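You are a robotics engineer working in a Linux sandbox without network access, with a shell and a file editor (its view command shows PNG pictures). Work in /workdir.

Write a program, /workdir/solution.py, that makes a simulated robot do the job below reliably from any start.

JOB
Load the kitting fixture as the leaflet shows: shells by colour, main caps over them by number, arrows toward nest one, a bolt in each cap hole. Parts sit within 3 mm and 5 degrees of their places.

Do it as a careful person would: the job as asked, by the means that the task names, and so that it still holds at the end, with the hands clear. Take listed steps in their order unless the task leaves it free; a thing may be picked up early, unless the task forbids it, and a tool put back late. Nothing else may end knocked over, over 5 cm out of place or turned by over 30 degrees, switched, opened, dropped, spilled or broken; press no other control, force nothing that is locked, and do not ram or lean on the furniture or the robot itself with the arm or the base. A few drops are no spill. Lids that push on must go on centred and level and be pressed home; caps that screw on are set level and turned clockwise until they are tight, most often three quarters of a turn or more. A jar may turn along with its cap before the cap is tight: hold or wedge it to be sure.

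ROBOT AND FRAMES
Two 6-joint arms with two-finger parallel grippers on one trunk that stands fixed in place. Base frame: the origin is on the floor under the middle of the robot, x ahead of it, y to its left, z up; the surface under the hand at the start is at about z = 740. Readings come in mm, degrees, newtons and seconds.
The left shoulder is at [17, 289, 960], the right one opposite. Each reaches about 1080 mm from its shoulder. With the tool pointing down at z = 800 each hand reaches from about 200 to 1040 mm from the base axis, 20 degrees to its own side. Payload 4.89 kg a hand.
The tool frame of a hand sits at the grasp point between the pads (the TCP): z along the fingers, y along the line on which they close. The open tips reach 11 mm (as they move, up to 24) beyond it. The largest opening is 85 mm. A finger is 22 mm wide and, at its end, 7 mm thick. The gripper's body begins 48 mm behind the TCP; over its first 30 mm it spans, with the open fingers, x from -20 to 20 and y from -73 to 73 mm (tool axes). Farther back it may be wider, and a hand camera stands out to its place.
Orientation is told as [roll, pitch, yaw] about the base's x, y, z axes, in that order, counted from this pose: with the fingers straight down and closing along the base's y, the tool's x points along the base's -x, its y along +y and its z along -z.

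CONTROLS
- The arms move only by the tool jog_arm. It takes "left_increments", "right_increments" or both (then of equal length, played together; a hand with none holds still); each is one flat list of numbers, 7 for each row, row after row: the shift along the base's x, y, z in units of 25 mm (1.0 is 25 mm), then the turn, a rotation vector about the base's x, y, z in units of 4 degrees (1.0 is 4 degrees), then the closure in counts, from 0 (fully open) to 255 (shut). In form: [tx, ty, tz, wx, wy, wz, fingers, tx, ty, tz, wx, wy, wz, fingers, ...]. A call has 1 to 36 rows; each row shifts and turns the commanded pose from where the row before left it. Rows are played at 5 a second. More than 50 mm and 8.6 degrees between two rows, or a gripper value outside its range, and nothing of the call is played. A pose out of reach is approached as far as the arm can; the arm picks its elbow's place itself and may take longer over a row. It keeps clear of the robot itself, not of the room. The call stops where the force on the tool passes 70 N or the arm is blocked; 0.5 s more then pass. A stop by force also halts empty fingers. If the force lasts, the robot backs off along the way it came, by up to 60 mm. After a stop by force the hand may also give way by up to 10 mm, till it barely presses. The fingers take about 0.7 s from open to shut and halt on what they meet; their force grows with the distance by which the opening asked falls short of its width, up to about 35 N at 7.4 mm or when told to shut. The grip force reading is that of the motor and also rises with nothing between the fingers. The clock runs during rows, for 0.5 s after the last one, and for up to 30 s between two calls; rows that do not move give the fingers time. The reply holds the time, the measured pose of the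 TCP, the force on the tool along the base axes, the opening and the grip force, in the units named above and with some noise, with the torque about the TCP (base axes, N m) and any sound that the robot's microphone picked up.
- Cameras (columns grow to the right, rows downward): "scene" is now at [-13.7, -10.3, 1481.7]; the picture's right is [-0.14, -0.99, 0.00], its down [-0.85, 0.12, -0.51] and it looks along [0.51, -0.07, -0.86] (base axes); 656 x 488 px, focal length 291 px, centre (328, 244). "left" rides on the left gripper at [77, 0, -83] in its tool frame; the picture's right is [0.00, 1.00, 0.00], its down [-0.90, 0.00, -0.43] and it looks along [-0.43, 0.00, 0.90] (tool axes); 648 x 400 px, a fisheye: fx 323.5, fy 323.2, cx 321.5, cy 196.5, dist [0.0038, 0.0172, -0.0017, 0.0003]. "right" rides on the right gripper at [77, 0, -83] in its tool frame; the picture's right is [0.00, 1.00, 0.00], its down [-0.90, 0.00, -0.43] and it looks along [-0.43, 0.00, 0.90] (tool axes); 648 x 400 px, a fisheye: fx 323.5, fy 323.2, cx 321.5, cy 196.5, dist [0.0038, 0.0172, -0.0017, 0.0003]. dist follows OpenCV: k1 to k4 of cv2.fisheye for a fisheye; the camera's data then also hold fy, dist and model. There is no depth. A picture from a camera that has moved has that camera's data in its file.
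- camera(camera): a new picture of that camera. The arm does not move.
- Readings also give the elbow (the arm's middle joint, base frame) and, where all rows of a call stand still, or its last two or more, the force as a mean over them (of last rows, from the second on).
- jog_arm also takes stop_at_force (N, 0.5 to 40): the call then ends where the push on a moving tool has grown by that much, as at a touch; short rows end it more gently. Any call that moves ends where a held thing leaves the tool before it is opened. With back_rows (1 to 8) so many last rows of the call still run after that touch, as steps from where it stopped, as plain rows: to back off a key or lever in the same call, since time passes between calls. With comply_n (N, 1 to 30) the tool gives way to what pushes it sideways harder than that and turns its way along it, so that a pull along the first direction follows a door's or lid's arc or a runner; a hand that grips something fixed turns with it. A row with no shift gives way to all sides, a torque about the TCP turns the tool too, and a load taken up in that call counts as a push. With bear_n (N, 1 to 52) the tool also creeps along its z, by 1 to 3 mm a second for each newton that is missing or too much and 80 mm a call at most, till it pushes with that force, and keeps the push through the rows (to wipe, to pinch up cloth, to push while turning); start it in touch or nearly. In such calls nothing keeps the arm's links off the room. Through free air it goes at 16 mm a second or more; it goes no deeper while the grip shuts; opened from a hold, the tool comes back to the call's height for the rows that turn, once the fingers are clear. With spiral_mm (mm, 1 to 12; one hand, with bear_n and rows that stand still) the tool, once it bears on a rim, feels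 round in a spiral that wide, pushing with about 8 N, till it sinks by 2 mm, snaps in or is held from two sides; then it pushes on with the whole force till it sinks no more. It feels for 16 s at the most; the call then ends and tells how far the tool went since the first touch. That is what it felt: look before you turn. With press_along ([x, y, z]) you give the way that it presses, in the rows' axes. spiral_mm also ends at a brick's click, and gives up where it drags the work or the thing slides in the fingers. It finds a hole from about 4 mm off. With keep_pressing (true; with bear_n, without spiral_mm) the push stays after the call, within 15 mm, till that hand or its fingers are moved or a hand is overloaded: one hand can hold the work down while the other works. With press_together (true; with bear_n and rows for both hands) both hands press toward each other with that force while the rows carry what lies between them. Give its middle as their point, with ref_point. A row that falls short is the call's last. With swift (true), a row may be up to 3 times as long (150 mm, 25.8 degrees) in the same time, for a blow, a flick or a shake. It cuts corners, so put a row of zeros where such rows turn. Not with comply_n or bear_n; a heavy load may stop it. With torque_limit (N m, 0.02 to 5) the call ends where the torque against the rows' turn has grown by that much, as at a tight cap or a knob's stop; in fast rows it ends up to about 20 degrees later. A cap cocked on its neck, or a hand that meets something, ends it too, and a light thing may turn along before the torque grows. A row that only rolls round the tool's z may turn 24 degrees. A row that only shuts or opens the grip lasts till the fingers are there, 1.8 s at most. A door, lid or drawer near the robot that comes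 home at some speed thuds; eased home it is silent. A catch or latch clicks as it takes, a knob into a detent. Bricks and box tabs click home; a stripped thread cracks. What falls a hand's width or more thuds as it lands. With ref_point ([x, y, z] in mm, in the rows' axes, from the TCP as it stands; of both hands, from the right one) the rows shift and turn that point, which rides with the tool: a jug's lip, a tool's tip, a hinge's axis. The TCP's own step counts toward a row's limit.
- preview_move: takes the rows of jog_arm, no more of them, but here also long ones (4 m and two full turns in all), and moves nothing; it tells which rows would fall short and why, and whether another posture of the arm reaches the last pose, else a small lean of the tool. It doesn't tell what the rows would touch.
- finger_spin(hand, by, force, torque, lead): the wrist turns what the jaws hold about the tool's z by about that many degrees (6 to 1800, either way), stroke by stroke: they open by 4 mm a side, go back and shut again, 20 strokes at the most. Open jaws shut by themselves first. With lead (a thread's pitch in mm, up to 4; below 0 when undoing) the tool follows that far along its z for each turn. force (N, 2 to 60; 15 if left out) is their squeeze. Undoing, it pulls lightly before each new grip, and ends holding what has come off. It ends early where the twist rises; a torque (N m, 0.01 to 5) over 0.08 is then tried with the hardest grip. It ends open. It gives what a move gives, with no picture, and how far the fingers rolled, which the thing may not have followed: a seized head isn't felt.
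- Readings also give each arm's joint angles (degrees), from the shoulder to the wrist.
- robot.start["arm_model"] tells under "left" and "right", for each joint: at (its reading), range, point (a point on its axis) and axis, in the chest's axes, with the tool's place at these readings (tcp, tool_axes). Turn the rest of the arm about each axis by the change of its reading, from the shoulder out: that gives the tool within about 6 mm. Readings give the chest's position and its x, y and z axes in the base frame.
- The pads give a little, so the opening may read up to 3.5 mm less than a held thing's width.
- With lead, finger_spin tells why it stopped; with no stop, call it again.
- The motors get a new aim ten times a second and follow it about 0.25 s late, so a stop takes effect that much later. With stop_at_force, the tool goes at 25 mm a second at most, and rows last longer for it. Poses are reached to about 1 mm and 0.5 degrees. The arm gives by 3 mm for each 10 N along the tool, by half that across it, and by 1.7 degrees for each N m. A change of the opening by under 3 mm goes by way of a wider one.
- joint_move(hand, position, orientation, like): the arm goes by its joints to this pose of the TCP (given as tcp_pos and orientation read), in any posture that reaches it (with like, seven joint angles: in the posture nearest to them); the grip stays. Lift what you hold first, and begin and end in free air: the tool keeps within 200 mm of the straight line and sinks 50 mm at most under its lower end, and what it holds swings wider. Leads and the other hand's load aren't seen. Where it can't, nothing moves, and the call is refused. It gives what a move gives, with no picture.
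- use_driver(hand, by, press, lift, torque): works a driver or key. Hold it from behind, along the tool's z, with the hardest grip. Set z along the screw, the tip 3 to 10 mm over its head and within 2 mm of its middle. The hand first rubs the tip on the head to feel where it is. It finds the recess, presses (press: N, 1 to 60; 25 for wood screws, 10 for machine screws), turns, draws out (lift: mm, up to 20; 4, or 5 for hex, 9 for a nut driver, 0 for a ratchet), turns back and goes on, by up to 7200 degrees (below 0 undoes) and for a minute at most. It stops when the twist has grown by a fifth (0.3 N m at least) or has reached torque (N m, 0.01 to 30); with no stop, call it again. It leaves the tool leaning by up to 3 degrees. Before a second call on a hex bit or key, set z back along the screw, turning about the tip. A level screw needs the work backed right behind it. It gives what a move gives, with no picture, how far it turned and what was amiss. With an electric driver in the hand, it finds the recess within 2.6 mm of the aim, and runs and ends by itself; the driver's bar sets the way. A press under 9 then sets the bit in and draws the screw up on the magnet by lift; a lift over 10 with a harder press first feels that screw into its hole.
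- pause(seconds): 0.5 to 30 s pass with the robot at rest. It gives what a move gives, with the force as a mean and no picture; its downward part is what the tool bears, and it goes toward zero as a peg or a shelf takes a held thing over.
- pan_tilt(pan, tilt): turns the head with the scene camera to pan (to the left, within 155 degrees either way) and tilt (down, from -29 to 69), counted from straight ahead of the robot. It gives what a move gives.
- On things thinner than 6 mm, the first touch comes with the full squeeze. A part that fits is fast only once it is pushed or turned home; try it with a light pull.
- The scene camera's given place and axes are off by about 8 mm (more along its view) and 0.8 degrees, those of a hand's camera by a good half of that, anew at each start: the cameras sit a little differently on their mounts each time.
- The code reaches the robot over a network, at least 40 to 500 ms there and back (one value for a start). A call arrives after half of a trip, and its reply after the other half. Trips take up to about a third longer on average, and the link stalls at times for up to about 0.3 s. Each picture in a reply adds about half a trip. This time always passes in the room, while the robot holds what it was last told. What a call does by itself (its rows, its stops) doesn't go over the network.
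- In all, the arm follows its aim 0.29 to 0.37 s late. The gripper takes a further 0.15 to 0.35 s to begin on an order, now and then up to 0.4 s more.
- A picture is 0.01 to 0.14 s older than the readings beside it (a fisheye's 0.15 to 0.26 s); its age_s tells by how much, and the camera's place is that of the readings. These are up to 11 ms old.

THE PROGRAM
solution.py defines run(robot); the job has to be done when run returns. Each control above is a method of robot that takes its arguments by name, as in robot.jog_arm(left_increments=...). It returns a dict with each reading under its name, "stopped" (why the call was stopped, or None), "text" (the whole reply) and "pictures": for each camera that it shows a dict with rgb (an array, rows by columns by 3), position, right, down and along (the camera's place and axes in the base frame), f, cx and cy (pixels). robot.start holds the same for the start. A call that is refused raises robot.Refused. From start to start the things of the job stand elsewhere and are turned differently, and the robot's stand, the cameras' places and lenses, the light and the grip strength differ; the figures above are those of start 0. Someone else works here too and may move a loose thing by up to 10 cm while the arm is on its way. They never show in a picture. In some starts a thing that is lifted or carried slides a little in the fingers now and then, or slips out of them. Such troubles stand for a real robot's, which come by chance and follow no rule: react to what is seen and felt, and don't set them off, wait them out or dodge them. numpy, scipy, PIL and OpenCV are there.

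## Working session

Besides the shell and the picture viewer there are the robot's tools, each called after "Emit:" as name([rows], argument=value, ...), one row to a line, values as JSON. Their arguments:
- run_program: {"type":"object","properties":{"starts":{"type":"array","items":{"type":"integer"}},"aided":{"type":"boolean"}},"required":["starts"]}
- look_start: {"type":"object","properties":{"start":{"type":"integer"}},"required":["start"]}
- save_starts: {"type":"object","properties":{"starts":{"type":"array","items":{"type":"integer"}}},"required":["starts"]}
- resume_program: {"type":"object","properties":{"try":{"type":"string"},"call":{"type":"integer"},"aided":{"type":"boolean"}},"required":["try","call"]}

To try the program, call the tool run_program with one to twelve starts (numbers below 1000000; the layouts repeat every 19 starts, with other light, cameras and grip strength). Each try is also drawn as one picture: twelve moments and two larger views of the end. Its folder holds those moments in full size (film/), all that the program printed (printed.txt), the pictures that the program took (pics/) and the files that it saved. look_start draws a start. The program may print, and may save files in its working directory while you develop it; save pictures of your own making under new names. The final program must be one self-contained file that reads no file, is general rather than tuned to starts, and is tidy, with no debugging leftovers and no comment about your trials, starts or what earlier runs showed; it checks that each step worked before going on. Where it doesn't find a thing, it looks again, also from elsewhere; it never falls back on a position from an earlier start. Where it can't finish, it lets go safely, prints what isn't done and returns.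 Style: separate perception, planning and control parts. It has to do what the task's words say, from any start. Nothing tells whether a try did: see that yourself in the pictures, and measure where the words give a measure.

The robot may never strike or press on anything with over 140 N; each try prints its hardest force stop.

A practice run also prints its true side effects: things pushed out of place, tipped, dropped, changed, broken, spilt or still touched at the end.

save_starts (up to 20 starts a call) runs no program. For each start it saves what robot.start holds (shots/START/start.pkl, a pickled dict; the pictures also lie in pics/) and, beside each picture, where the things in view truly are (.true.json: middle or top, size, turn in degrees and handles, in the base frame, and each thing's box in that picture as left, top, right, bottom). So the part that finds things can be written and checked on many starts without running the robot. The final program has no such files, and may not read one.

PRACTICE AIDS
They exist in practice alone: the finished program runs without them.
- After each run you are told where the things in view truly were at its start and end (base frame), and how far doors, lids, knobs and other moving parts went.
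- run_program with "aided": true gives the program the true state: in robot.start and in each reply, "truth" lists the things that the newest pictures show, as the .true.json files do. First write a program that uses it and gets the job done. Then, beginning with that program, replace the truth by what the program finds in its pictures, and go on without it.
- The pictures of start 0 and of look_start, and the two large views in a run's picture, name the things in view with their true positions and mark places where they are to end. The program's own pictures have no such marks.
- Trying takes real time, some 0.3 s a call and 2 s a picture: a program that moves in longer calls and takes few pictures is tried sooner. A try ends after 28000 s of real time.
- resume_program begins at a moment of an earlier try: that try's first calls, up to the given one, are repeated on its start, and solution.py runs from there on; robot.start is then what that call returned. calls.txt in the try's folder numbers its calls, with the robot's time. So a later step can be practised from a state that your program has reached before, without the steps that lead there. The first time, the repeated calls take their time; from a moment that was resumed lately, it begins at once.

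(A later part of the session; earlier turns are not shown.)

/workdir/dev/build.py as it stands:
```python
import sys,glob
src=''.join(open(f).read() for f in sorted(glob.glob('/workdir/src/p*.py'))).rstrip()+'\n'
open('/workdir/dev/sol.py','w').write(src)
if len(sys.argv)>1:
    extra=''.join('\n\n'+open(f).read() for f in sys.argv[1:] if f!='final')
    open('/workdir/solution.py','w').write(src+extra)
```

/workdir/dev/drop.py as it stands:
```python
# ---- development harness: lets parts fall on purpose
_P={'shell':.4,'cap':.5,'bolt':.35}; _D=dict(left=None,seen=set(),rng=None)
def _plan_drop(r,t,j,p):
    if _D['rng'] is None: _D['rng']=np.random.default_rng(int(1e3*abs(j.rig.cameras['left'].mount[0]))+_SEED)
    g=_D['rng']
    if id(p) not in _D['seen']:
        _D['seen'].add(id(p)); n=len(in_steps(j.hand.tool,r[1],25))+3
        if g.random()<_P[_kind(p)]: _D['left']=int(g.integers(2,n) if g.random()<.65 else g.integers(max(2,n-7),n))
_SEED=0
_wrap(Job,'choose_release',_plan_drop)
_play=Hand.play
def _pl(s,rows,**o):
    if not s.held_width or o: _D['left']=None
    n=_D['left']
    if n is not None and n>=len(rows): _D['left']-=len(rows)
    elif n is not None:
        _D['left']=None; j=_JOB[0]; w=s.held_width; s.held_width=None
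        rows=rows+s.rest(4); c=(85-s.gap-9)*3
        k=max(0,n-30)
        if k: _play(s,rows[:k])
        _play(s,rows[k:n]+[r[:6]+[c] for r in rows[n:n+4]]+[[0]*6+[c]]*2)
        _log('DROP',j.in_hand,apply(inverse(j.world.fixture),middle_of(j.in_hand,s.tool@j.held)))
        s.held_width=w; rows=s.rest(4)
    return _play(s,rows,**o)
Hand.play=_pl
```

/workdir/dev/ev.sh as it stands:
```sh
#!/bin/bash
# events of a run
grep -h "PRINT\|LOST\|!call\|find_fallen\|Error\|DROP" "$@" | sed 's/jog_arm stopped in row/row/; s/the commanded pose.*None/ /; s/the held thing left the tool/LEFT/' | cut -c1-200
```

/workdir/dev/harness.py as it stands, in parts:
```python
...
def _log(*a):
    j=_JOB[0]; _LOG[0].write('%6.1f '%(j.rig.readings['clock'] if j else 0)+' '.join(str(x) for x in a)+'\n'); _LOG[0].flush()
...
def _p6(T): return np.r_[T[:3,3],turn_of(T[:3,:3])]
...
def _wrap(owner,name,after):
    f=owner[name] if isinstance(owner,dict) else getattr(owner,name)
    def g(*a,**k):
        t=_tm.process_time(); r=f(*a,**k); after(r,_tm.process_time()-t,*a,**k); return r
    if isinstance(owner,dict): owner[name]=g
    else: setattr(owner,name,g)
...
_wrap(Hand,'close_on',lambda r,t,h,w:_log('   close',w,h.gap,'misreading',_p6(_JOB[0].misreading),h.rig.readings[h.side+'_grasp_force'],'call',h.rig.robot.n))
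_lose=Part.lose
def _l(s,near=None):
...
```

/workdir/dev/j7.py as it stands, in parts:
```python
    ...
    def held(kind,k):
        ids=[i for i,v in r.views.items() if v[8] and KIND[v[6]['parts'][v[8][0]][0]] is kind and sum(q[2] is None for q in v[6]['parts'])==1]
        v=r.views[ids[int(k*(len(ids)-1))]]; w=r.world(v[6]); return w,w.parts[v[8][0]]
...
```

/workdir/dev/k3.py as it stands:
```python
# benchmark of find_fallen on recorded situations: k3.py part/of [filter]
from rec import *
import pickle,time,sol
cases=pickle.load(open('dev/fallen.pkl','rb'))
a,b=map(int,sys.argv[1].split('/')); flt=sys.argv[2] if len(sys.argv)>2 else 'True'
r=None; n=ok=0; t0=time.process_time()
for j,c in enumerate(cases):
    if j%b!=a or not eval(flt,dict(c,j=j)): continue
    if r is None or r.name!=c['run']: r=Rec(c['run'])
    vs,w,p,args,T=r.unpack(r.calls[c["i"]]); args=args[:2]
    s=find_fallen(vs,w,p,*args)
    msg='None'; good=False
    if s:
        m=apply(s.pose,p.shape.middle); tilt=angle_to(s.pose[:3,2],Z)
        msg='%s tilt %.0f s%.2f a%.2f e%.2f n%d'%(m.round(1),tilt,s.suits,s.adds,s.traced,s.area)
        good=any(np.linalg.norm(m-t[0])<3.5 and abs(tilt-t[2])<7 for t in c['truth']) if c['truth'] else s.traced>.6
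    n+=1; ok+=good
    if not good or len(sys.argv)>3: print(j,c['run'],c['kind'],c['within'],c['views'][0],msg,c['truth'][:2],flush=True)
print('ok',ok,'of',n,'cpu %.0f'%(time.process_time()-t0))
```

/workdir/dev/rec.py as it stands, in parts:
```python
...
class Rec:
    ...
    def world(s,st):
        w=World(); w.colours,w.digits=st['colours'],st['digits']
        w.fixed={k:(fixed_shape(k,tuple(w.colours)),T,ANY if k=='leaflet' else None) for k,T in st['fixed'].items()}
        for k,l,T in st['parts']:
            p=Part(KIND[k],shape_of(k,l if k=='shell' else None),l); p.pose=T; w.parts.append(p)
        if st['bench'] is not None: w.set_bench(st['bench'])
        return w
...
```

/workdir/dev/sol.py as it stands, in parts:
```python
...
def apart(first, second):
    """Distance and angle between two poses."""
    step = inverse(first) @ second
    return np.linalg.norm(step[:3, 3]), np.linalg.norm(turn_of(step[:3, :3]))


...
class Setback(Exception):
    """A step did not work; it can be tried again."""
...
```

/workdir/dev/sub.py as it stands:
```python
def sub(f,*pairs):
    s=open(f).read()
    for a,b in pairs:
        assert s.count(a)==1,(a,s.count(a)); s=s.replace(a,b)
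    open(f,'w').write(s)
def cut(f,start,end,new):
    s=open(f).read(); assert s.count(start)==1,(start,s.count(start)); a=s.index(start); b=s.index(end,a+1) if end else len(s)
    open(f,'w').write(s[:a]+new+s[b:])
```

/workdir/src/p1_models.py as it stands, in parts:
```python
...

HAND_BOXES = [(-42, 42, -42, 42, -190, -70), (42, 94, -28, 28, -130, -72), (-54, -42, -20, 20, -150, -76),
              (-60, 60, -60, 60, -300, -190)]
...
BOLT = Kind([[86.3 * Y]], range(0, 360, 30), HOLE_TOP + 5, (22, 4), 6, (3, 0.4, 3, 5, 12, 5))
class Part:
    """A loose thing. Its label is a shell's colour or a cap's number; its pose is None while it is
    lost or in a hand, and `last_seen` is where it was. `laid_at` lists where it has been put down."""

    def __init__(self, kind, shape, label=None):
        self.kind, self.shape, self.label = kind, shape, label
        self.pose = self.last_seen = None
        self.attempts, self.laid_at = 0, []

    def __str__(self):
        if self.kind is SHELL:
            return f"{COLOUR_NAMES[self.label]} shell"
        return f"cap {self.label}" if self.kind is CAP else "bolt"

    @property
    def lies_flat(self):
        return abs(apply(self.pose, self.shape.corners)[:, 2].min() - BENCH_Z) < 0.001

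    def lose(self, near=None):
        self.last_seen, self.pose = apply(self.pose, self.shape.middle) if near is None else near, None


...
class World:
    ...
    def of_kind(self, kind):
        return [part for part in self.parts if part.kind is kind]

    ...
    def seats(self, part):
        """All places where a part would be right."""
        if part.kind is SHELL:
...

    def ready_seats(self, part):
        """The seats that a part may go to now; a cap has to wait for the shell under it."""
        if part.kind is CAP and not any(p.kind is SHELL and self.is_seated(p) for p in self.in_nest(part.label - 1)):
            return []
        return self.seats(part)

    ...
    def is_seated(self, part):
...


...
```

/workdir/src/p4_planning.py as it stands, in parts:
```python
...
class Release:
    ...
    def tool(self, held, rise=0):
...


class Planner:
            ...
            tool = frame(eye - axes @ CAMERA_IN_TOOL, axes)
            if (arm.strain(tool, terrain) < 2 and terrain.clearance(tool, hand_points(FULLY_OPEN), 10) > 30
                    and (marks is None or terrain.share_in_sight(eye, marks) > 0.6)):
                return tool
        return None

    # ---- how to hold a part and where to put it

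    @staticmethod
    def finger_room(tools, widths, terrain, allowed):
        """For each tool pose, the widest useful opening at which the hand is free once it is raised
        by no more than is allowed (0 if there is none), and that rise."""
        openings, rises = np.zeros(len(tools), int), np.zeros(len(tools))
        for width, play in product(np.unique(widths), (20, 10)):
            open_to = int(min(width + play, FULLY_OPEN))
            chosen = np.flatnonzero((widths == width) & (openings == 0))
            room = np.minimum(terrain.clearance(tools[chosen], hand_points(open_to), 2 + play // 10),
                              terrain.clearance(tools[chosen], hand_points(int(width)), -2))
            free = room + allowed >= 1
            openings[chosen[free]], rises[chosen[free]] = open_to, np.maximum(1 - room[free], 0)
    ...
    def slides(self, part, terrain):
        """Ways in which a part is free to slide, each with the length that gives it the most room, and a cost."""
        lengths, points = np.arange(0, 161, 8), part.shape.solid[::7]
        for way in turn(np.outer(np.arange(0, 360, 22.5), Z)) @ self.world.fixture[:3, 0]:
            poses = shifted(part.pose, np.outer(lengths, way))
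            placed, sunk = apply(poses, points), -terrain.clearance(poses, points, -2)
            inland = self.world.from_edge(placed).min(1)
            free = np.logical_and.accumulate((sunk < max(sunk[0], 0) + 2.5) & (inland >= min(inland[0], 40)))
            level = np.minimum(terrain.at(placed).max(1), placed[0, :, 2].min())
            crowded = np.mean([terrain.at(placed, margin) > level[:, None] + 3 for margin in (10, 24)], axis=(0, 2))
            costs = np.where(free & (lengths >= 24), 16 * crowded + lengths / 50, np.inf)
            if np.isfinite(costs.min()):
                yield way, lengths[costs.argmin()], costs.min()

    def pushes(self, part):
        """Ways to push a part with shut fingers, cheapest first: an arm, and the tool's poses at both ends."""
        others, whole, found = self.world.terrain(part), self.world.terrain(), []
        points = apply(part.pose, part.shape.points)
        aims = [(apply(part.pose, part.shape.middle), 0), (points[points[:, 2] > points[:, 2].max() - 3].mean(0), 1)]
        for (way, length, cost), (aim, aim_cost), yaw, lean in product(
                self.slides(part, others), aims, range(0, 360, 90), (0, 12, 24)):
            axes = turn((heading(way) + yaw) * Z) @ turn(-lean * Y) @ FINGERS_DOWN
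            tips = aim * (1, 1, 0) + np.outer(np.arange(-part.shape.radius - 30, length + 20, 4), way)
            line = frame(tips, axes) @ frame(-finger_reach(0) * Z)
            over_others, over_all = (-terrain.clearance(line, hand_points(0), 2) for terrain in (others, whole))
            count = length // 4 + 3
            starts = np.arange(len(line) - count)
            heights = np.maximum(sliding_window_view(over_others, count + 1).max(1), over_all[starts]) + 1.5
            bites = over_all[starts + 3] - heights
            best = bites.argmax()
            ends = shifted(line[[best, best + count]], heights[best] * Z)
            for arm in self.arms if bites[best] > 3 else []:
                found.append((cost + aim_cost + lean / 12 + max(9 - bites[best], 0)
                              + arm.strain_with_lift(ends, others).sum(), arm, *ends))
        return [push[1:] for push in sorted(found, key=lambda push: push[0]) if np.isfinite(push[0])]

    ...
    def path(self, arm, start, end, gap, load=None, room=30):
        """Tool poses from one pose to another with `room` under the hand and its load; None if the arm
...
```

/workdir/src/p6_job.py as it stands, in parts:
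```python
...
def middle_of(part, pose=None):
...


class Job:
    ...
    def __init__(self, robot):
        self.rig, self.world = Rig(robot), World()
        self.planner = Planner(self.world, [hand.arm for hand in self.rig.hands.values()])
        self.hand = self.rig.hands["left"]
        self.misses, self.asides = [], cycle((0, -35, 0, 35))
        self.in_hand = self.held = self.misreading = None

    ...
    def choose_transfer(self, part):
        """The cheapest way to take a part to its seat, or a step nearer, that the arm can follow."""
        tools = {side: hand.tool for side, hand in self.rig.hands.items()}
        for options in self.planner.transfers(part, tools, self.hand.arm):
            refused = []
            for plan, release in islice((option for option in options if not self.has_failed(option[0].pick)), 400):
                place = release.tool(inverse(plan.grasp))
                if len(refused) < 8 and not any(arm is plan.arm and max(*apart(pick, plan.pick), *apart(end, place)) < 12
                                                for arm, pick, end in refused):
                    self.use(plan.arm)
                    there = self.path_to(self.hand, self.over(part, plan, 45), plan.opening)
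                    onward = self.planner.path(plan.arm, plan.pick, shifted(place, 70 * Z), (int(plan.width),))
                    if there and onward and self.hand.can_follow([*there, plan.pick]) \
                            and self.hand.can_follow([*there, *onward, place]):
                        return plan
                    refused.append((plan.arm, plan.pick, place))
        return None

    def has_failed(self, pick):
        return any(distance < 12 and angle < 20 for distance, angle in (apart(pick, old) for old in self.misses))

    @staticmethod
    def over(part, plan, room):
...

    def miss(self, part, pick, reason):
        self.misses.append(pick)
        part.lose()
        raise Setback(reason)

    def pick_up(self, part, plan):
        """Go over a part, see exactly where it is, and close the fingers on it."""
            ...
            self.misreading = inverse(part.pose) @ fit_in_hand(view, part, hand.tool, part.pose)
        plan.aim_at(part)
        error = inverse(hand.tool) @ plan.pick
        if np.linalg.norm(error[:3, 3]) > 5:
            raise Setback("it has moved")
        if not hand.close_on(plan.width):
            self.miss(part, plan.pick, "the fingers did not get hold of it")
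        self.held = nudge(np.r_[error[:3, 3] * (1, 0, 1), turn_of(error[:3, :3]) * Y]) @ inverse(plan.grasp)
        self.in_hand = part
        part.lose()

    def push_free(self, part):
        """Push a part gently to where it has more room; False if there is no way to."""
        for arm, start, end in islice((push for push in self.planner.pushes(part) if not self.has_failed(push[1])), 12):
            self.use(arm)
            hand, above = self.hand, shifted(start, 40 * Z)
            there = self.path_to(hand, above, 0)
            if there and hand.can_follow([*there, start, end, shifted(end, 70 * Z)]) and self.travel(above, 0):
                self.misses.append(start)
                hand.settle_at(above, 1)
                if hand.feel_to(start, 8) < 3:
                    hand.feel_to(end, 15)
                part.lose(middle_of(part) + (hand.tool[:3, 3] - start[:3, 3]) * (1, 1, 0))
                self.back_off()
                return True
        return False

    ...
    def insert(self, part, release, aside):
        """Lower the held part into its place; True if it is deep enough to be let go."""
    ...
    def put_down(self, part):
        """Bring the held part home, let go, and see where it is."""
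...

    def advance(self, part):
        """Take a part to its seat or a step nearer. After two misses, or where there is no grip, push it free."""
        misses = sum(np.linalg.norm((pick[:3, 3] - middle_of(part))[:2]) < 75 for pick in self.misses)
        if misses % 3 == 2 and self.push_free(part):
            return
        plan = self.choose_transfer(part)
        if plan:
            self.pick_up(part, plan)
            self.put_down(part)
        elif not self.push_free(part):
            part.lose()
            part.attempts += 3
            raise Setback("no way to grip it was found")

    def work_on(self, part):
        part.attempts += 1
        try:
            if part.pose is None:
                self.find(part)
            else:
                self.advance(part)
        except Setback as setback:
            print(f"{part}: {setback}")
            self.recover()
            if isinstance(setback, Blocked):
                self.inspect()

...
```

```bash
cd /workdir; export OMP_NUM_THREADS=1 OPENBLAS_NUM_THREADS=1; cat dev/sub.py; cat > /tmp/e5.py <<'EOF'
import sys; sys.path.insert(0,'/workdir/dev')
from sub import *
sub('src/p1_models.py',
("HAND_BOXES = [(-42, 42, -42, 42, -190, -70),","HAND_BOXES = [(-42, 42, -42, 42, -190, -78),"),
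('''lost or in a hand, and `last_seen` is where it was. `laid_at` lists where it has been put down."""''',
 '''lost or in a hand, and `last_seen` is where it was. `laid_at` lists where it has been put down,
    `misses` the poses from which the hand has worked on it in vain since it was last held."""'''),
('''        self.attempts, self.laid_at = 0, []
''','''        self.attempts, self.laid_at, self.misses = 0, [], []
        self.in_the_way = False
'''),
('''    def lose(self, near=None):''','''    def was_missed_from(self, tool):
        return any(distance < 12 and angle < 20 for distance, angle in (apart(tool, old) for old in self.misses))

    def lose(self, near=None):'''),
('''            return []
        return self.seats(part)''','''            return []
        return [] if part.in_the_way else self.seats(part)'''),
)
sub('src/p4_planning.py',
('''            free = np.logical_and.accumulate((sunk < max(sunk[0], 0) + 2.5) & (inland >= min(inland[0], 40)))''',
 '''            free = np.logical_and.accumulate((sunk < np.clip(sunk[0], 0, 12) + 2.5) & (inland >= min(inland[0], 40)))'''),
('''(0, 12, 24)):''','''(0, 5, 12, 24)):'''),
)
sub('src/p6_job.py',
('''        self.misses, self.asides = [], cycle((0, -35, 0, 35))''','''        self.asides = cycle((0, -35, 0, 35))'''),
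('''            refused = []
            for plan, release in islice((option for option in options if not self.has_failed(option[0].pick)), 400):''',
'''            refused, untried = [], (option for option in options if not part.was_missed_from(option[0].pick))
            for plan, release in islice(untried, 400):'''),
('''    def has_failed(self, pick):
        return any(distance < 12 and angle < 20 for distance, angle in (apart(pick, old) for old in self.misses))

''',''),
('''    def miss(self, part, pick, reason):
        self.misses.append(pick)
''','''    @staticmethod
    def miss(part, pick, reason):
        part.misses.append(pick)
'''),
('''        self.in_hand = part
        part.lose()
''','''        self.in_hand, part.misses = part, []
        part.lose()
'''),
('''        for arm, start, end in islice((push for push in self.planner.pushes(part) if not self.has_failed(push[1])), 12):
''','''        untried = (push for push in self.planner.pushes(part) if not part.was_missed_from(push[1]))
        for arm, start, end in islice(untried, 12):
'''),
('''                self.misses.append(start)''','''                part.misses.append(start)'''),
)
cut('src/p6_job.py','    def advance(self, part):','    def work_on(self, part):','''    def move(self, part):
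        """Take a part to its seat or a step nearer; False if there is no way to grip it."""
        plan = self.choose_transfer(part)
        if plan:
            self.pick_up(part, plan)
            self.put_down(part)
        return plan is not None

    def make_room(self, part):
        """Take the nearest of the seated bolts round a part back to the rack; False if there is none."""
        distances = {bolt: np.linalg.norm((middle_of(bolt) - middle_of(part))[:2])
                     for bolt in self.world.of_kind(BOLT) if self.world.is_seated(bolt)}
        bolt = min(distances, key=distances.get, default=None)
        if bolt is None or distances[bolt] > 120:
            return False
        bolt.in_the_way = True
        try:
            return self.move(bolt)
        finally:
            bolt.in_the_way = False

    def advance(self, part):
        """Move a part on. After two misses, or where there is no grip, push it free or make room for it."""
        if len(part.misses) % 3 == 2 and self.push_free(part):
            return
        if not (self.move(part) or self.push_free(part) or self.make_room(part)):
            part.lose()
            part.attempts += 3
            raise Setback("no way to grip it was found")

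''')
sub('dev/harness.py',
("_lose=Part.lose","""_wrap(Job,'push_free',lambda r,t,j,p:_log('PUSH',p,r,'call',j.rig.robot.n,'%.1fs'%t))
_wrap(Job,'make_room',lambda r,t,j,p:_log('ROOM',p,r,'call',j.rig.robot.n))
_wrap(Job,'check_bolt',lambda r,t,j,rel:_log('   check_bolt',r,'tip',(j.hand.tool@j.held)[:3,3]-rel.seat[:3,3],'misreading',_p6(j.misreading)))
_lose=Part.lose"""))
EOF
python /tmp/e5.py; sed -i 's/Error\\|DROP/Error\\|DROP\\|PUSH\\|ROOM/' dev/ev.sh; python dev/build.py; timeout 500 python dev/j7.py 014_start1 014_start4 | grep -v "shell"
```

```text
def sub(f,*pairs):
    s=open(f).read()
    for a,b in pairs:
        assert s.count(a)==1,(a,s.count(a)); s=s.replace(a,b)
    open(f,'w').write(s)
def cut(f,start,end,new):
    s=open(f).read(); assert s.count(start)==1,(start,s.count(start)); a=s.index(start); b=s.index(end,a+1) if end else len(s)
    open(f,'w').write(s[:a]+new+s[b:])
_start1 bolt channel early z762 | PUSH l d=[-136.   -0.] z16 l0 n48 2+0s | l w9 l3>3 x(-184,50) | l w9 l41>45 z(42,186) 12s
_start1 bolt channel late z762 | NONE 2+0s 2s
_start1 bolt channel late rev z762 | NONE 2+0s 2s
_start1 bolt channel side z762 | NONE 1+0s 2s
_start1 bolt plate near edge z748 | PUSH r d=[-30.  12.] z16 l0 n237 2+1s | l w9 l41>45 z(42,-186) 4s
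_start1 bolt plate far edge z748 | PUSH r d=[ 25. -59.] z20 l23 n10 1+1s | r w9 l41>45 z(42,-186) 4s
_start1 bolt on plate far z762 | NONE 1+0s 2s
_start1 bolt on plate near z762 | PUSH l d=[-25.  59.] z32 l12 n12 2+1s | l w9 l42>45 z(42,-186) 5s
_start1 bolt gap z748 | PUSH r d=[160.   0.] z2 l0 n202 1+1s | r w9 l3>3 x(-184,-209) | r w9 l41>45 z(42,-186) 8s
_start1 bolt end z762 | PUSH l d=[-136.   -0.] z24 l4 n20 2+1s | l w9 l48>45 z(42,-186) 6s
_start1 cap channel up z783 | PUSH l d=[-152.   -0.] z23 l0 n128 3+1s | l w24 l0>0 z(0,93) 5s
_start1 cap channel back z785 | PUSH l d=[-152.   -0.] z44 l0 n126 3+1s | l w24 l32>45 x(-184,50) | l w24 l44>45 z(0,93) 8s
_start1 cap channel lean z798 | PUSH l d=[-152.   -0.] z39 l0 n240 2+1s | l w24 l24>0 z(0,93) 5s
_start1 cap gap up z769 | PUSH r d=[-152.   -0.] z9 l0 n266 3+1s | l w24 l0>0 z(0,93) 5s
_start1 cap gap lean z772 | PUSH r d=[-152.   -0.] z11 l0 n67 2+1s | l w49 l30>0 y(-184,-209) | l w35 l45>45 x(-184,-179) | r w24 l44>45 z(0,93) 9s
_start1 cap near flat z752 | l w49 l0>0 y(-184,0) | l w35 l45>45 x(-184,-9) | l w24 l44>45 z(0,93) 6s
_start1 cap far flat z752 | l w35 l0>0 y(25,340) | l w35 l45>45 x(25,340) | l w24 l44>45 z(0,93) 5s
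_start4 bolt channel early z762 | PUSH l d=[-136.   -0.] z16 l0 n48 2+0s | l w9 l3>3 x(-183,51) | l w9 l41>45 z(42,185) 11s
_start4 bolt channel late z762 | NONE 2+1s 3s
_start4 bolt channel late rev z762 | NONE 2+0s 3s
_start4 bolt channel side z762 | NONE 2+0s 2s
_start4 bolt plate near edge z748 | PUSH r d=[-30.  12.] z16 l0 n211 2+1s | l w9 l41>45 z(42,-186) 5s
_start4 bolt plate far edge z748 | PUSH l d=[30. 12.] z18 l11 n37 2+1s | l w9 l41>45 z(42,-186) 5s
_start4 bolt on plate far z762 | PUSH r d=[21. 52.] z33 l23 n1 2+1s | PUSH l d=[ 25. -59.] z16 l4 n16 2+1s | l w9 l11>11 x(46,341) | r w9 l41>45 z(42,-186) 11s
_start4 bolt on plate near z762 | PUSH r d=[-25.  59.] z30 l0 n20 2+1s | l w9 l42>45 z(42,-186) 7s
_start4 bolt gap z748 | PUSH r d=[160.   0.] z2 l0 n136 2+1s | r w9 l3>3 x(-184,-208) | r w9 l41>45 z(42,-186) 9s
_start4 bolt end z762 | PUSH l d=[-136.   -0.] z24 l4 n22 2+1s | l w9 l48>45 z(42,-186) 8s
_start4 cap channel up z783 | PUSH l d=[-152.   -0.] z23 l0 n128 2+0s | l w24 l0>0 z(0,93) 4s
_start4 cap channel back z785 | PUSH l d=[-152.   -0.] z46 l0 n126 2+1s | l w24 l32>45 x(-183,51) | l w24 l44>45 z(0,93) 8s
_start4 cap channel lean z797 | PUSH l d=[-152.   -0.] z38 l0 n240 3+1s | l w24 l24>0 z(0,93) 5s
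_start4 cap gap up z769 | PUSH r d=[-144.   -0.] z9 l0 n217 3+1s | l w24 l0>0 z(0,93) 4s
_start4 cap gap lean z774 | l w49 l33>15 y(-184,-208) | l w35 l45>45 x(-183,-178) | r w24 l44>45 z(0,93) 5s
_start4 cap near flat z752 | l w49 l0>0 y(-183,1) | l w49 l45>44 x(-183,-28) | l w24 l45>45 z(0,93) 6s
_start4 cap far flat z752 | l w35 l0>0 y(46,341) | l w35 l45>45 x(46,341) | l w24 l44>45 z(0,93) 7s
```

```bash
cd /workdir; tail -2 /tmp/kfull2.txt; ps aux | grep k3 | head -2
```

```text
63 014_start8 bolt 60 169 [578.6 195.  823.8] tilt 16 s0.82 a0.19 e0.46 n9176 [([577.0, 185.0, 820.0], -21.0, 0)]
101 015_start11 bolt 60 211 [728.5 -17.7 759.5] tilt 85 s0.85 a0.45 e0.57 n8170 [([734.0, -20.0, 748.0], 175.0, 86)]
agent     3984  0.0  0.0   4320  2644 ?        S    05:22   0:00 grep k3
```

```bash
cd /workdir; while pgrep -f k3.py >/dev/null; do sleep 5; done; tail -1 /tmp/kfull2.txt; python dev/build.py dev/harness.py dev/drop.py; rm -rf src_016; cp -r src src_016
```

```text
ok 202 of 229 cpu 906
```

Emit:
run_program(starts=[20,21,23,24,25,26], aided=true)

```text
start 20: the program ran to its end; ended at 3744 s after 1646 calls; force stops 0; side effects: none; picture: runs/016_start20/film.png
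truly, at the start (base frame, mm): blue bearing shell middle [396.0, 189.0, 753.0], turned 66.0 degrees; main cap middle [344.0, 273.0, 769.0], turned -65.0 degrees; flange bolt middle [365.0, -317.0, 794.0], turned -90.0 degrees; flange bolt middle [420.0, -317.0, 794.0], turned -73.0 degrees; red bearing shell middle [351.0, -203.0, 753.0], turned 47.0 degrees; main cap middle [546.0, 385.0, 769.0], turned -7.0 degrees; flange bolt middle [475.0, -317.0, 794.0], turned -56.0 degrees; flange bolt middle [530.0, -317.0, 794.0], turned -39.0 degrees; green bearing shell middle [363.0, 85.0, 753.0], turned -52.0 degrees; main cap middle [714.0, 323.0, 769.0], turned -6.0 degrees; flange bolt middle [585.0, -317.0, 794.0], turned -22.0 degrees; flange bolt middle [365.0, -373.0, 794.0], turned -5.0 degrees; red bearing shell middle [402.0, 14.0, 753.0], turned 18.0 degrees; main cap middle [363.0, 428.0, 769.0], turned -119.0 degrees; flange bolt middle [420.0, -373.0, 794.0], turned 12.0 degrees; flange bolt middle [475.0, -373.0, 794.0], turned 29.0 degrees
truly, at the end (base frame, mm): main cap middle [534.0, 186.0, 803.0], turned -91.0 degrees; flange bolt middle [578.0, 186.0, 820.0], turned -32.0 degrees; flange bolt middle [578.0, 95.0, 820.0], turned -51.0 degrees; red bearing shell middle [535.0, -93.0, 787.0], turned 90.0 degrees; main cap middle [535.0, 93.0, 803.0], turned -89.0 degrees; flange bolt middle [578.0, -1.0, 820.0], turned -104.0 degrees; flange bolt middle [577.0, -94.0, 820.0], turned -107.0 degrees; green bearing shell middle [535.0, 0.0, 787.0], turned 90.0 degrees; main cap middle [535.0, -1.0, 803.0], turned -90.0 degrees; flange bolt middle [577.0, -186.0, 821.0], turned 165.0 degrees; flange bolt middle [491.0, 187.0, 820.0], turned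 -17.0 degrees; red bearing shell middle [535.0, 92.0, 787.0], turned 90.0 degrees; main cap middle [535.0, -94.0, 803.0], turned -90.0 degrees; flange bolt middle [493.0, 92.0, 820.0], turned -79.0 degrees; flange bolt middle [491.0, -1.0, 820.0], turned -17.0 degrees; yellow bearing shell middle [535.0, -187.0, 787.0], turned 90.0 degrees
blue shell: it slipped out of the fingers
green shell: it slipped out of the fingers
yellow shell: it slipped out of the fingers
cap 4: it slipped out of the fingers
cap 2: it slipped out of the fingers
bolt: it slipped out of the fingers
bolt: it slipped out of the fingers
bolt: it slipped out of the fingers
bolt: it slipped out of the fingers
bolt: it slipped out of the fingers
bolt: it has slid in the fingers
bolt: it has slid in the fingers
bolt: it has slid in the fingers
bolt: it has slid in the fingers
bolt: it has slid in the fingers
bolt: it slipped out of the fingers
bolt: it has slid in the fingers
bolt: it has slid in the fingers
bolt: it has slid in the fingers
The fixture is loaded.
clock 3743.5 calls 1646 pics 390 cpu 585

start 21: the program ran to its end; ended at 2944 s after 1562 calls; force stops 1, the hardest at 81 N; side effects: none; picture: runs/016_start21/film.png
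truly, at the start (base frame, mm): blue bearing shell middle [265.0, 9.0, 753.0], turned -80.0 degrees; main cap middle [359.0, 249.0, 769.0], turned 164.0 degrees; flange bolt middle [315.0, -367.0, 794.0], turned -90.0 degrees; flange bolt middle [370.0, -367.0, 794.0], turned -73.0 degrees; red bearing shell middle [265.0, -186.0, 753.0], turned -26.0 degrees; main cap middle [525.0, 260.0, 769.0], turned 18.0 degrees; flange bolt middle [425.0, -367.0, 794.0], turned -56.0 degrees; flange bolt middle [480.0, -367.0, 794.0], turned -39.0 degrees; green bearing shell middle [360.0, 77.0, 753.0], turned -176.0 degrees; main cap middle [637.0, 291.0, 769.0], turned 54.0 degrees; flange bolt middle [535.0, -367.0, 794.0], turned -22.0 degrees; flange bolt middle [315.0, -423.0, 794.0], turned -5.0 degrees; red bearing shell middle [354.0, -34.0, 753.0], turned -140.0 degrees; main cap middle [266.0, 257.0, 769.0], turned -8.0 degrees; flange bolt middle [370.0, -423.0, 794.0], turned 12.0 degrees; flange bolt middle [425.0, -423.0, 794.0], turned 29.0 degrees
truly, at the end (base frame, mm): blue bearing shell middle [485.0, 136.0, 787.0], turned -90.0 degrees; main cap middle [484.0, 136.0, 803.0], turned -90.0 degrees; flange bolt middle [526.0, 136.0, 820.0], turned -41.0 degrees; flange bolt middle [528.0, 43.0, 820.0], turned 165.0 degrees; red bearing shell middle [485.0, -142.0, 787.0], turned -90.0 degrees; main cap middle [485.0, 43.0, 803.0], turned -90.0 degrees; flange bolt middle [529.0, -50.0, 820.0], turned -119.0 degrees; flange bolt middle [528.0, -142.0, 820.0], turned 0.0 degrees; green bearing shell middle [485.0, -50.0, 787.0], turned -90.0 degrees; main cap middle [486.0, -50.0, 803.0], turned -90.0 degrees; flange bolt middle [528.0, -235.0, 820.0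], turned 11.0 degrees; flange bolt middle [441.0, 136.0, 820.0], turned 20.0 degrees; main cap middle [486.0, -142.0, 803.0], turned -90.0 degrees; flange bolt middle [441.0, 43.0, 820.0], turned 20.0 degrees; flange bolt middle [442.0, -51.0, 820.0], turned 58.0 degrees; yellow bearing shell middle [485.0, -236.0, 787.0], turned 90.0 degrees
red shell: it slipped out of the fingers
red shell: it has moved
red shell: no place to put it down can be reached
red shell: no place to put it down can be reached
red shell: it slipped out of the fingers
red shell: no place to put it down can be reached
red shell: it is no longer between the fingers
cap 1: it slipped out of the fingers
cap 1: it has moved
cap 1: it has moved
cap 1: it has moved
cap 1: it has moved
bolt: it has slid in the fingers
bolt: it slipped out of the fingers
bolt: it slipped out of the fingers
bolt: it has slid in the fingers
bolt: it slipped out of the fingers
bolt: it has slid in the fingers
bolt: it slipped out of the fingers
The fixture is loaded.
clock 2943.9 calls 1562 pics 386 cpu 550

start 23: the program ran to its end; ended at 11690 s after 5077 calls; force stops 0; side effects: kit bolt8 on the floor; picture: runs/016_start23/film.png
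truly, at the start (base frame, mm): blue bearing shell middle [448.0, 136.0, 753.0], turned -111.0 degrees; main cap middle [455.0, 263.0, 769.0], turned -16.0 degrees; flange bolt middle [415.0, -367.0, 794.0], turned -90.0 degrees; flange bolt middle [470.0, -367.0, 794.0], turned -73.0 degrees; red bearing shell middle [370.0, -258.0, 753.0], turned -174.0 degrees; main cap middle [560.0, 278.0, 769.0], turned -3.0 degrees; flange bolt middle [525.0, -367.0, 794.0], turned -56.0 degrees; flange bolt middle [580.0, -367.0, 794.0], turned -39.0 degrees; green bearing shell middle [376.0, 139.0, 753.0], turned -169.0 degrees; main cap middle [784.0, 284.0, 769.0], turned 148.0 degrees; flange bolt middle [635.0, -367.0, 794.0], turned -22.0 degrees; flange bolt middle [415.0, -423.0, 794.0], turned -5.0 degrees; red bearing shell middle [450.0, -55.0, 753.0], turned -4.0 degrees; main cap middle [374.0, 300.0, 769.0], turned 160.0 degrees; flange bolt middle [470.0, -423.0, 794.0], turned 12.0 degrees; flange bolt middle [525.0, -423.0, 794.0], turned 29.0 degrees
truly, at the end (base frame, mm): blue bearing shell middle [474.0, 471.0, 749.0], turned 24.0 degrees; main cap middle [455.0, 263.0, 769.0], turned -16.0 degrees; flange bolt middle [627.0, 44.0, 820.0], turned 102.0 degrees; flange bolt middle [542.0, -51.0, 820.0], turned 169.0 degrees; red bearing shell middle [585.0, -142.0, 787.0], turned 90.0 degrees; main cap middle [585.0, 44.0, 803.0], turned -90.0 degrees; flange bolt middle [627.0, -50.0, 820.0], turned -20.0 degrees; flange bolt middle [377.0, 51.0, 786.0], turned 171.0 degrees; main cap middle [585.0, -50.0, 803.0], turned -90.0 degrees; flange bolt middle [470.0, -367.0, 794.0], turned -140.0 degrees; flange bolt middle [415.0, -367.0, 794.0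], turned 19.0 degrees; main cap middle [584.0, -143.0, 803.0], turned -89.0 degrees; flange bolt middle [626.0, -143.0, 821.0], turned -161.0 degrees; yellow bearing shell middle [613.0, -252.0, 777.0], turned 153.0 degrees; main cap middle [668.0, 381.0, 769.0], turned -150.0 degrees; flange bolt middle [541.0, 43.0, 820.0], turned -109.0 degrees
f the fingers
bolt: it has slid in the fingers
bolt: it has slid in the fingers
bolt: it has slid in the fingers
bolt: it has slid in the fingers
bolt: it has slid in the fingers
bolt: it has slid in the fingers
bolt: it has slid in the fingers
bolt: it has slid in the fingers
bolt: it has slid in the fingers
bolt: it has slid in the fingers
bolt: it slipped out of the fingers
bolt: it has slid in the fingers
bolt: it has slid in the fingers
bolt: it has slid in the fingers
bolt: it has slid in the fingers
bolt: it has slid in the fingers
bolt: it has slid in the fingers
bolt: it has slid in the fingers
bolt: it has slid in the fingers
bolt: it has slid in the fingers
bolt: it has slid in the fingers
bolt: it has slid in the fingers
bolt: it has slid in the fingers
bolt: it has slid in the fingers
bolt: it has slid in the fingers
bolt: it has slid in the fingers
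bolt: it has slid in the fingers
bolt: it has slid in the fingers
bolt: it has slid in the fingers
bolt: it has slid in the fingers
bolt: it has slid in the fingers
bolt: it has slid in the fingers
bolt: it has slid in the fingers
bolt: it was not found
bolt: it slipped out of the fingers
blue shell: it was not found
blue shell: it was not found
bolt: it was not found
bolt: it was not found
yellow shell: no way to grip it was found
yellow shell: no way to grip it was found
yellow shell: no way to grip it was found
blue shell: it was not found
blue shell: it was not found
yellow shell: no way to grip it was found
yellow shell: no way to grip it was found
yellow shell: no way to grip it was found
bolt: it has slid in the fingers
bolt: it has slid in the fingers
bolt: it has slid in the fingers
bolt: it has slid in the fingers
bolt: no way to grip it was found
bolt: it was not found
bolt: it has slid in the fingers
yellow shell: no way to grip it was found
yellow shell: the fingers did not get hold of it
yellow shell: the fingers did not get hold of it
yellow shell: no way to grip it was found
bolt: it has slid in the fingers
bolt: it has slid in the fingers
bolt: it has slid in the fingers
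bolt: no way to grip it was found
bolt: it was not found
blue shell: it slipped out of the fingers
bolt: it has slid in the fingers
bolt: it has slid in the fingers
bolt: it has slid in the fingers
bolt: it has slid in the fingers
bolt: it has slid in the fingers
bolt: it has slid in the fingers
Not in place: blue shell, yellow shell, cap 1, cap 5, bolt, bolt, bolt, bolt
clock 11689.7 calls 5077 pics 1296 cpu 2457

start 24: the program ran to its end; ended at 3852 s after 1959 calls; force stops 0; side effects: none; picture: runs/016_start24/film.png
truly, at the start (base frame, mm): blue bearing shell middle [384.0, 43.0, 753.0], turned -35.0 degrees; main cap middle [481.0, 274.0, 769.0], turned 2.0 degrees; flange bolt middle [415.0, -367.0, 794.0], turned -90.0 degrees; flange bolt middle [470.0, -367.0, 794.0], turned -73.0 degrees; red bearing shell middle [386.0, -207.0, 753.0], turned -155.0 degrees; main cap middle [630.0, 336.0, 769.0], turned -9.0 degrees; flange bolt middle [525.0, -367.0, 794.0], turned -56.0 degrees; flange bolt middle [580.0, -367.0, 794.0], turned -39.0 degrees; green bearing shell middle [433.0, 168.0, 753.0], turned 100.0 degrees; main cap middle [748.0, 269.0, 769.0], turned -17.0 degrees; flange bolt middle [635.0, -367.0, 794.0], turned -22.0 degrees; flange bolt middle [415.0, -423.0, 794.0], turned -5.0 degrees; red bearing shell middle [410.0, -31.0, 753.0], turned 146.0 degrees; main cap middle [390.0, 285.0, 769.0], turned 176.0 degrees; flange bolt middle [470.0, -423.0, 794.0], turned 12.0 degrees; flange bolt middle [525.0, -423.0, 794.0], turned 29.0 degrees
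truly, at the end (base frame, mm): blue bearing shell middle [585.0, 136.0, 787.0], turned -90.0 degrees; main cap middle [586.0, 135.0, 803.0], turned -90.0 degrees; flange bolt middle [628.0, 136.0, 820.0], turned -14.0 degrees; flange bolt middle [628.0, 43.0, 820.0], turned -168.0 degrees; red bearing shell middle [585.0, -143.0, 787.0], turned -90.0 degrees; main cap middle [585.0, 42.0, 803.0], turned -90.0 degrees; flange bolt middle [628.0, -51.0, 820.0], turned -33.0 degrees; flange bolt middle [627.0, -143.0, 820.0], turned -10.0 degrees; green bearing shell middle [585.0, -50.0, 787.0], turned 90.0 degrees; main cap middle [585.0, -50.0, 803.0], turned -90.0 degrees; flange bolt middle [542.0, -237.0, 820.0], turned -75.0 degrees; flange bolt middle [628.0, -237.0, 820.0], turned -138.0 degrees; main cap middle [585.0, -143.0, 803.0], turned -90.0 degrees; flange bolt middle [542.0, 136.0, 820.0], turned -15.0 degrees; flange bolt middle [541.0, 43.0, 820.0], turned -30.0 degrees; yellow bearing shell middle [585.0, -236.0, 787.0], turned -90.0 degrees
green shell: it slipped out of the fingers
red shell: it slipped out of the fingers
yellow shell: it slipped out of the fingers
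cap 5: it slipped out of the fingers
cap 4: it slipped out of the fingers
cap 4: it has moved
cap 3: it slipped out of the fingers
cap 3: it slipped out of the fingers
bolt: it has slid in the fingers
bolt: it slipped out of the fingers
bolt: it has slid in the fingers
bolt: it has slid in the fingers
bolt: it has slid in the fingers
bolt: it has slid in the fingers
bolt: it slipped out of the fingers
bolt: it slipped out of the fingers
bolt: it slipped out of the fingers
bolt: it slipped out of the fingers
bolt: it slipped out of the fingers
bolt: it slipped out of the fingers
bolt: it has slid in the fingers
bolt: it has slid in the fingers
bolt: it has slid in the fingers
bolt: it has slid in the fingers
bolt: it has slid in the fingers
bolt: it slipped out of the fingers
The fixture is loaded.
clock 3852.2 calls 1959 pics 495 cpu 766

start 25: the program ran to its end; ended at 7135 s after 3615 calls; force stops 0; side effects: none; picture: runs/016_start25/film.png
truly, at the start (base frame, mm): blue bearing shell middle [385.0, -162.0, 753.0], turned 15.0 degrees; main cap middle [400.0, 287.0, 769.0], turned -5.0 degrees; flange bolt middle [365.0, -417.0, 794.0], turned -90.0 degrees; flange bolt middle [420.0, -417.0, 794.0], turned -73.0 degrees; red bearing shell middle [369.0, -287.0, 753.0], turned 135.0 degrees; main cap middle [482.0, 224.0, 769.0], turned 26.0 degrees; flange bolt middle [475.0, -417.0, 794.0], turned -56.0 degrees; flange bolt middle [530.0, -417.0, 794.0], turned -39.0 degrees; green bearing shell middle [352.0, 52.0, 753.0], turned -59.0 degrees; main cap middle [723.0, 293.0, 769.0], turned 42.0 degrees; flange bolt middle [585.0, -417.0, 794.0], turned -22.0 degrees; flange bolt middle [365.0, -473.0, 794.0], turned -5.0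 degrees; red bearing shell middle [337.0, -64.0, 753.0], turned -110.0 degrees; main cap middle [343.0, 160.0, 769.0], turned -2.0 degrees; flange bolt middle [420.0, -473.0, 794.0], turned 12.0 degrees; flange bolt middle [475.0, -473.0, 794.0], turned 29.0 degrees
truly, at the end (base frame, mm): main cap middle [536.0, 86.0, 803.0], turned -91.0 degrees; flange bolt middle [579.0, 86.0, 820.0], turned -165.0 degrees; flange bolt middle [578.0, -7.0, 820.0], turned -60.0 degrees; red bearing shell middle [535.0, -7.0, 787.0], turned 90.0 degrees; main cap middle [535.0, -7.0, 803.0], turned -90.0 degrees; flange bolt middle [492.0, -6.0, 820.0], turned -19.0 degrees; flange bolt middle [492.0, 86.0, 820.0], turned -45.0 degrees; green bearing shell middle [535.0, -99.0, 787.0], turned -90.0 degrees; main cap middle [536.0, -100.0, 803.0], turned -90.0 degrees; flange bolt middle [578.0, -99.0, 820.0], turned 10.0 degrees; flange bolt middle [578.0, -193.0, 820.0], turned 18.0 degrees; red bearing shell middle [535.0, -193.0, 787.0], turned -90.0 degrees; main cap middle [536.0, -193.0, 803.0], turned -90.0 degrees; flange bolt middle [577.0, -287.0, 820.0], turned 41.0 degrees; flange bolt middle [492.0, -100.0, 820.0], turned -171.0 degrees; yellow bearing shell middle [535.0, -286.0, 787.0], turned 90.0 degrees
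blue shell: it slipped out of the fingers
red shell: it slipped out of the fingers
green shell: it slipped out of the fingers
green shell: it is not where it was
green shell: it slipped out of the fingers
green shell: it is not where it was
green shell: it is not where it was
green shell: it was not found
red shell: it slipped out of the fingers
red shell: no way to grip it was found
yellow shell: it slipped out of the fingers
yellow shell: no place to put it down can be reached
cap 2: the left arm stopped: stopped in row 9 (left hand): the held thing left the tool; the commanded pose is now the measured one
cap 1: it slipped out of the fingers
cap 1: it has moved
bolt: it has slid in the fingers
bolt: it has slid in the fingers
bolt: it has slid in the fingers
bolt: it has slid in the fingers
bolt: it slipped out of the fingers
green shell: it was not found
green shell: it was not found
bolt: it has slid in the fingers
bolt: it slipped out of the fingers
bolt: the fingers met something on the way down
bolt: the fingers met something on the way down
green shell: it is not where it was
green shell: the fingers did not get hold of it
green shell: it has slid in the fingers
green shell: no way to grip it was found
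green shell: it has slid in the fingers
green shell: it has slid in the fingers
green shell: the right arm stopped: out of reach
cap 3: it slipped out of the fingers
cap 3: it is no longer between the fingers
cap 3: it slipped out of the fingers
bolt: it slipped out of the fingers
bolt: it has slid in the fingers
The fixture is loaded.
clock 7134.6 calls 3615 pics 898 cpu 1476

start 26: the program ran to its end; ended at 5354 s after 2445 calls; force stops 1, the hardest at 70 N; side effects: none; picture: runs/016_start26/film.png
truly, at the start (base frame, mm): blue bearing shell middle [359.0, 110.0, 753.0], turned -135.0 degrees; main cap middle [407.0, 297.0, 769.0], turned -1.0 degrees; flange bolt middle [365.0, -267.0, 794.0], turned -90.0 degrees; flange bolt middle [420.0, -267.0, 794.0], turned -73.0 degrees; red bearing shell middle [339.0, -142.0, 753.0], turned 50.0 degrees; main cap middle [568.0, 355.0, 769.0], turned 4.0 degrees; flange bolt middle [475.0, -267.0, 794.0], turned -56.0 degrees; flange bolt middle [530.0, -267.0, 794.0], turned -39.0 degrees; green bearing shell middle [368.0, 178.0, 753.0], turned 65.0 degrees; main cap middle [648.0, 409.0, 769.0], turned 20.0 degrees; flange bolt middle [585.0, -267.0, 794.0], turned -22.0 degrees; flange bolt middle [365.0, -323.0, 794.0], turned -5.0 degrees; red bearing shell middle [385.0, -57.0, 753.0], turned -97.0 degrees; main cap middle [327.0, 356.0, 769.0], turned -26.0 degrees; flange bolt middle [420.0, -323.0, 794.0], turned 12.0 degrees; flange bolt middle [475.0, -323.0, 794.0], turned 29.0 degrees
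truly, at the end (base frame, mm): blue bearing shell middle [535.0, 236.0, 787.0], turned 90.0 degrees; main cap middle [535.0, 236.0, 803.0], turned -90.0 degrees; flange bolt middle [578.0, 236.0, 820.0], turned -45.0 degrees; flange bolt middle [578.0, -42.0, 820.0], turned -79.0 degrees; red bearing shell middle [535.0, -43.0, 787.0], turned 90.0 degrees; main cap middle [536.0, 143.0, 803.0], turned -90.0 degrees; flange bolt middle [578.0, -137.0, 820.0], turned -20.0 degrees; flange bolt middle [492.0, 235.0, 820.0], turned 19.0 degrees; green bearing shell middle [425.0, 11.0, 760.0], turned 5.0 degrees; main cap middle [648.0, 409.0, 769.0], turned 20.0 degrees; flange bolt middle [492.0, -44.0, 820.0], turned -19.0 degrees; flange bolt middle [492.0, -136.0, 820.0], turned 32.0 degrees; red bearing shell middle [535.0, 143.0, 787.0], turned 90.0 degrees; main cap middle [536.0, -43.0, 803.0], turned -90.0 degrees; flange bolt middle [580.0, 144.0, 820.0], turned -3.0 degrees; flange bolt middle [492.0, 143.0, 820.0], turned -50.0 degrees
blue shell: it is no longer between the fingers
red shell: it slipped out of the fingers
red shell: the right arm stopped: stopped in row 3 (right hand): the force on the tool passed its limit at 70 N (the readings are from after the stop); the commanded pose is now the measured one
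red shell: it slipped out of the fingers
green shell: it slipped out of the fingers
green shell: it is not where it was
green shell: it is no longer between the fingers
green shell: it is not where it was
green shell: it is no longer between the fingers
green shell: it is not where it was
red shell: it slipped out of the fingers
yellow shell: it slipped out of the fingers
cap 4: it slipped out of the fingers
cap 2: it slipped out of the fingers
red shell: it slipped out of the fingers
red shell: the fingers did not get hold of it
cap 1: it slipped out of the fingers
bolt: it has slid in the fingers
bolt: it has slid in the fingers
bolt: it has slid in the fingers
red shell: the fingers did not get hold of it
red shell: no place to put it down can be reached
green shell: it is not where it was
green shell: it is not where it was
green shell: it is not where it was
green shell: it is not where it was
green shell: it is not where it was
green shell: it is not where it was
green shell: it is not where it was
bolt: it has slid in the fingers
bolt: it has slid in the fingers
bolt: it has slid in the fingers
green shell: it is not where it was
green shell: it is not where it was
green shell: it is not where it was
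green shell: it is not where it was
green shell: it is not where it was
green shell: it is not where it was
green shell: it is not where it was
green shell: it is not where it was
green shell: it is not where it was
green shell: it is not where it was
green shell: it is not where it was
green shell: it is not where it was
green shell: it is not where it was
green shell: it is not where it was
Not in place: green shell, cap 3, bolt, bolt
clock 5354.2 calls 2445 pics 611 cpu 984
```

```bash
cd /workdir; ls runs | tail -7; for s in 20 21 24; do echo == $s; dev/ev.sh runs/016_start$s/log.txt | grep -c .; done; grep -n "find_in_hand\|PRINT" runs/016_start20/log.txt | grep -B1 "has slid" | cut -c1-220
```

```text
015_start9
016_start20
016_start21
016_start23
016_start24
016_start25
016_start26
== 20
104
== 21
87
== 24
142
549:2522.0    find_in_hand bolt [263] [518.2 100.  797.2 -11.2 -25.1  69.5] s0.96 a0.35 e0.42 n6985 slide [ 15.   -1.  -13.4  -3.  -25.6 -10.2] TRUE d=[ 5.3  3.  19.3] yaw=72.0 tilt=0 0.8s
550:2522.0 PRINT bolt: it has slid in the fingers
--
568:2630.8    find_in_hand bolt [274] [552.   92.8 808.2  19.7 -46.2 -41.4] s0.97 a0.39 e0.49 n5341 slide [ 12.4  -0.9  -1.   -7.4 -48.7  13.9]  0.6s
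569:2630.8 PRINT bolt: it has slid in the fingers
--
588:2738.5    find_in_hand bolt [285] [506.7  90.7 795.9   4.2 -18.9 -25.2] s0.96 a0.30 e0.43 n7813 slide [ 16.1  -0.9 -16.1   0.7 -19.2  -4.2] TRUE d=[-0.7 -0.2 19. ] yaw=10.0 tilt=0 0.6s
589:2738.5 PRINT bolt: it has slid in the fingers
--
607:2848.4    find_in_hand bolt [296] [528.9  90.  781.4   5.3 -23.7 -28.8] s0.97 a0.44 e0.51 n4503 slide [  2.2   0.5   1.1   1.2 -24.1  -1. ] TRUE d=[17.9 -0.4  4.1] yaw=-19.0 tilt=0 0.6s
608:2848.4 PRINT bolt: it has slid in the fingers
--
626:2956.9    find_in_hand bolt [307] [522.5  87.7 793.2   0.8 -26.1 -18. ] s0.96 a0.39 e0.47 n6036 slide [ 11.7   0.1  -9.6   5.5 -25.8 -11.6] TRUE d=[10.2 -2.6 14.2] yaw=-50.0 tilt=1 0.5s
627:2956.9 PRINT bolt: it has slid in the fingers
--
724:3368.0    find_in_hand bolt [350] [ 522.2 -189.6  790.2   -8.5  -24.    26.9] s0.98 a0.45 e0.48 n5374 slide [ 10.5   1.   -6.5   1.  -25.4   1.9]  0.7s
725:3368.0 PRINT bolt: it has slid in the fingers
--
743:3480.9    find_in_hand bolt [361] [ 526.2 -190.5  793.4   10.7  -27.6  -55.5] s0.96 a0.43 e0.45 n5793 slide [ 10.7   0.9  -7.4  -2.5 -28.4  26.3]  0.5s
744:3480.9 PRINT bolt: it has slid in the fingers
--
762:3589.2    find_in_hand bolt [372] [ 524.  -184.2  792.8    5.6  -25.6  -18.7] s0.96 a0.41 e0.53 n5985 slide [ 11.   -0.1  -8.9   1.1 -25.9 -11.1]  0.8s
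763:3589.2 PRINT bolt: it has slid in the fingers
```

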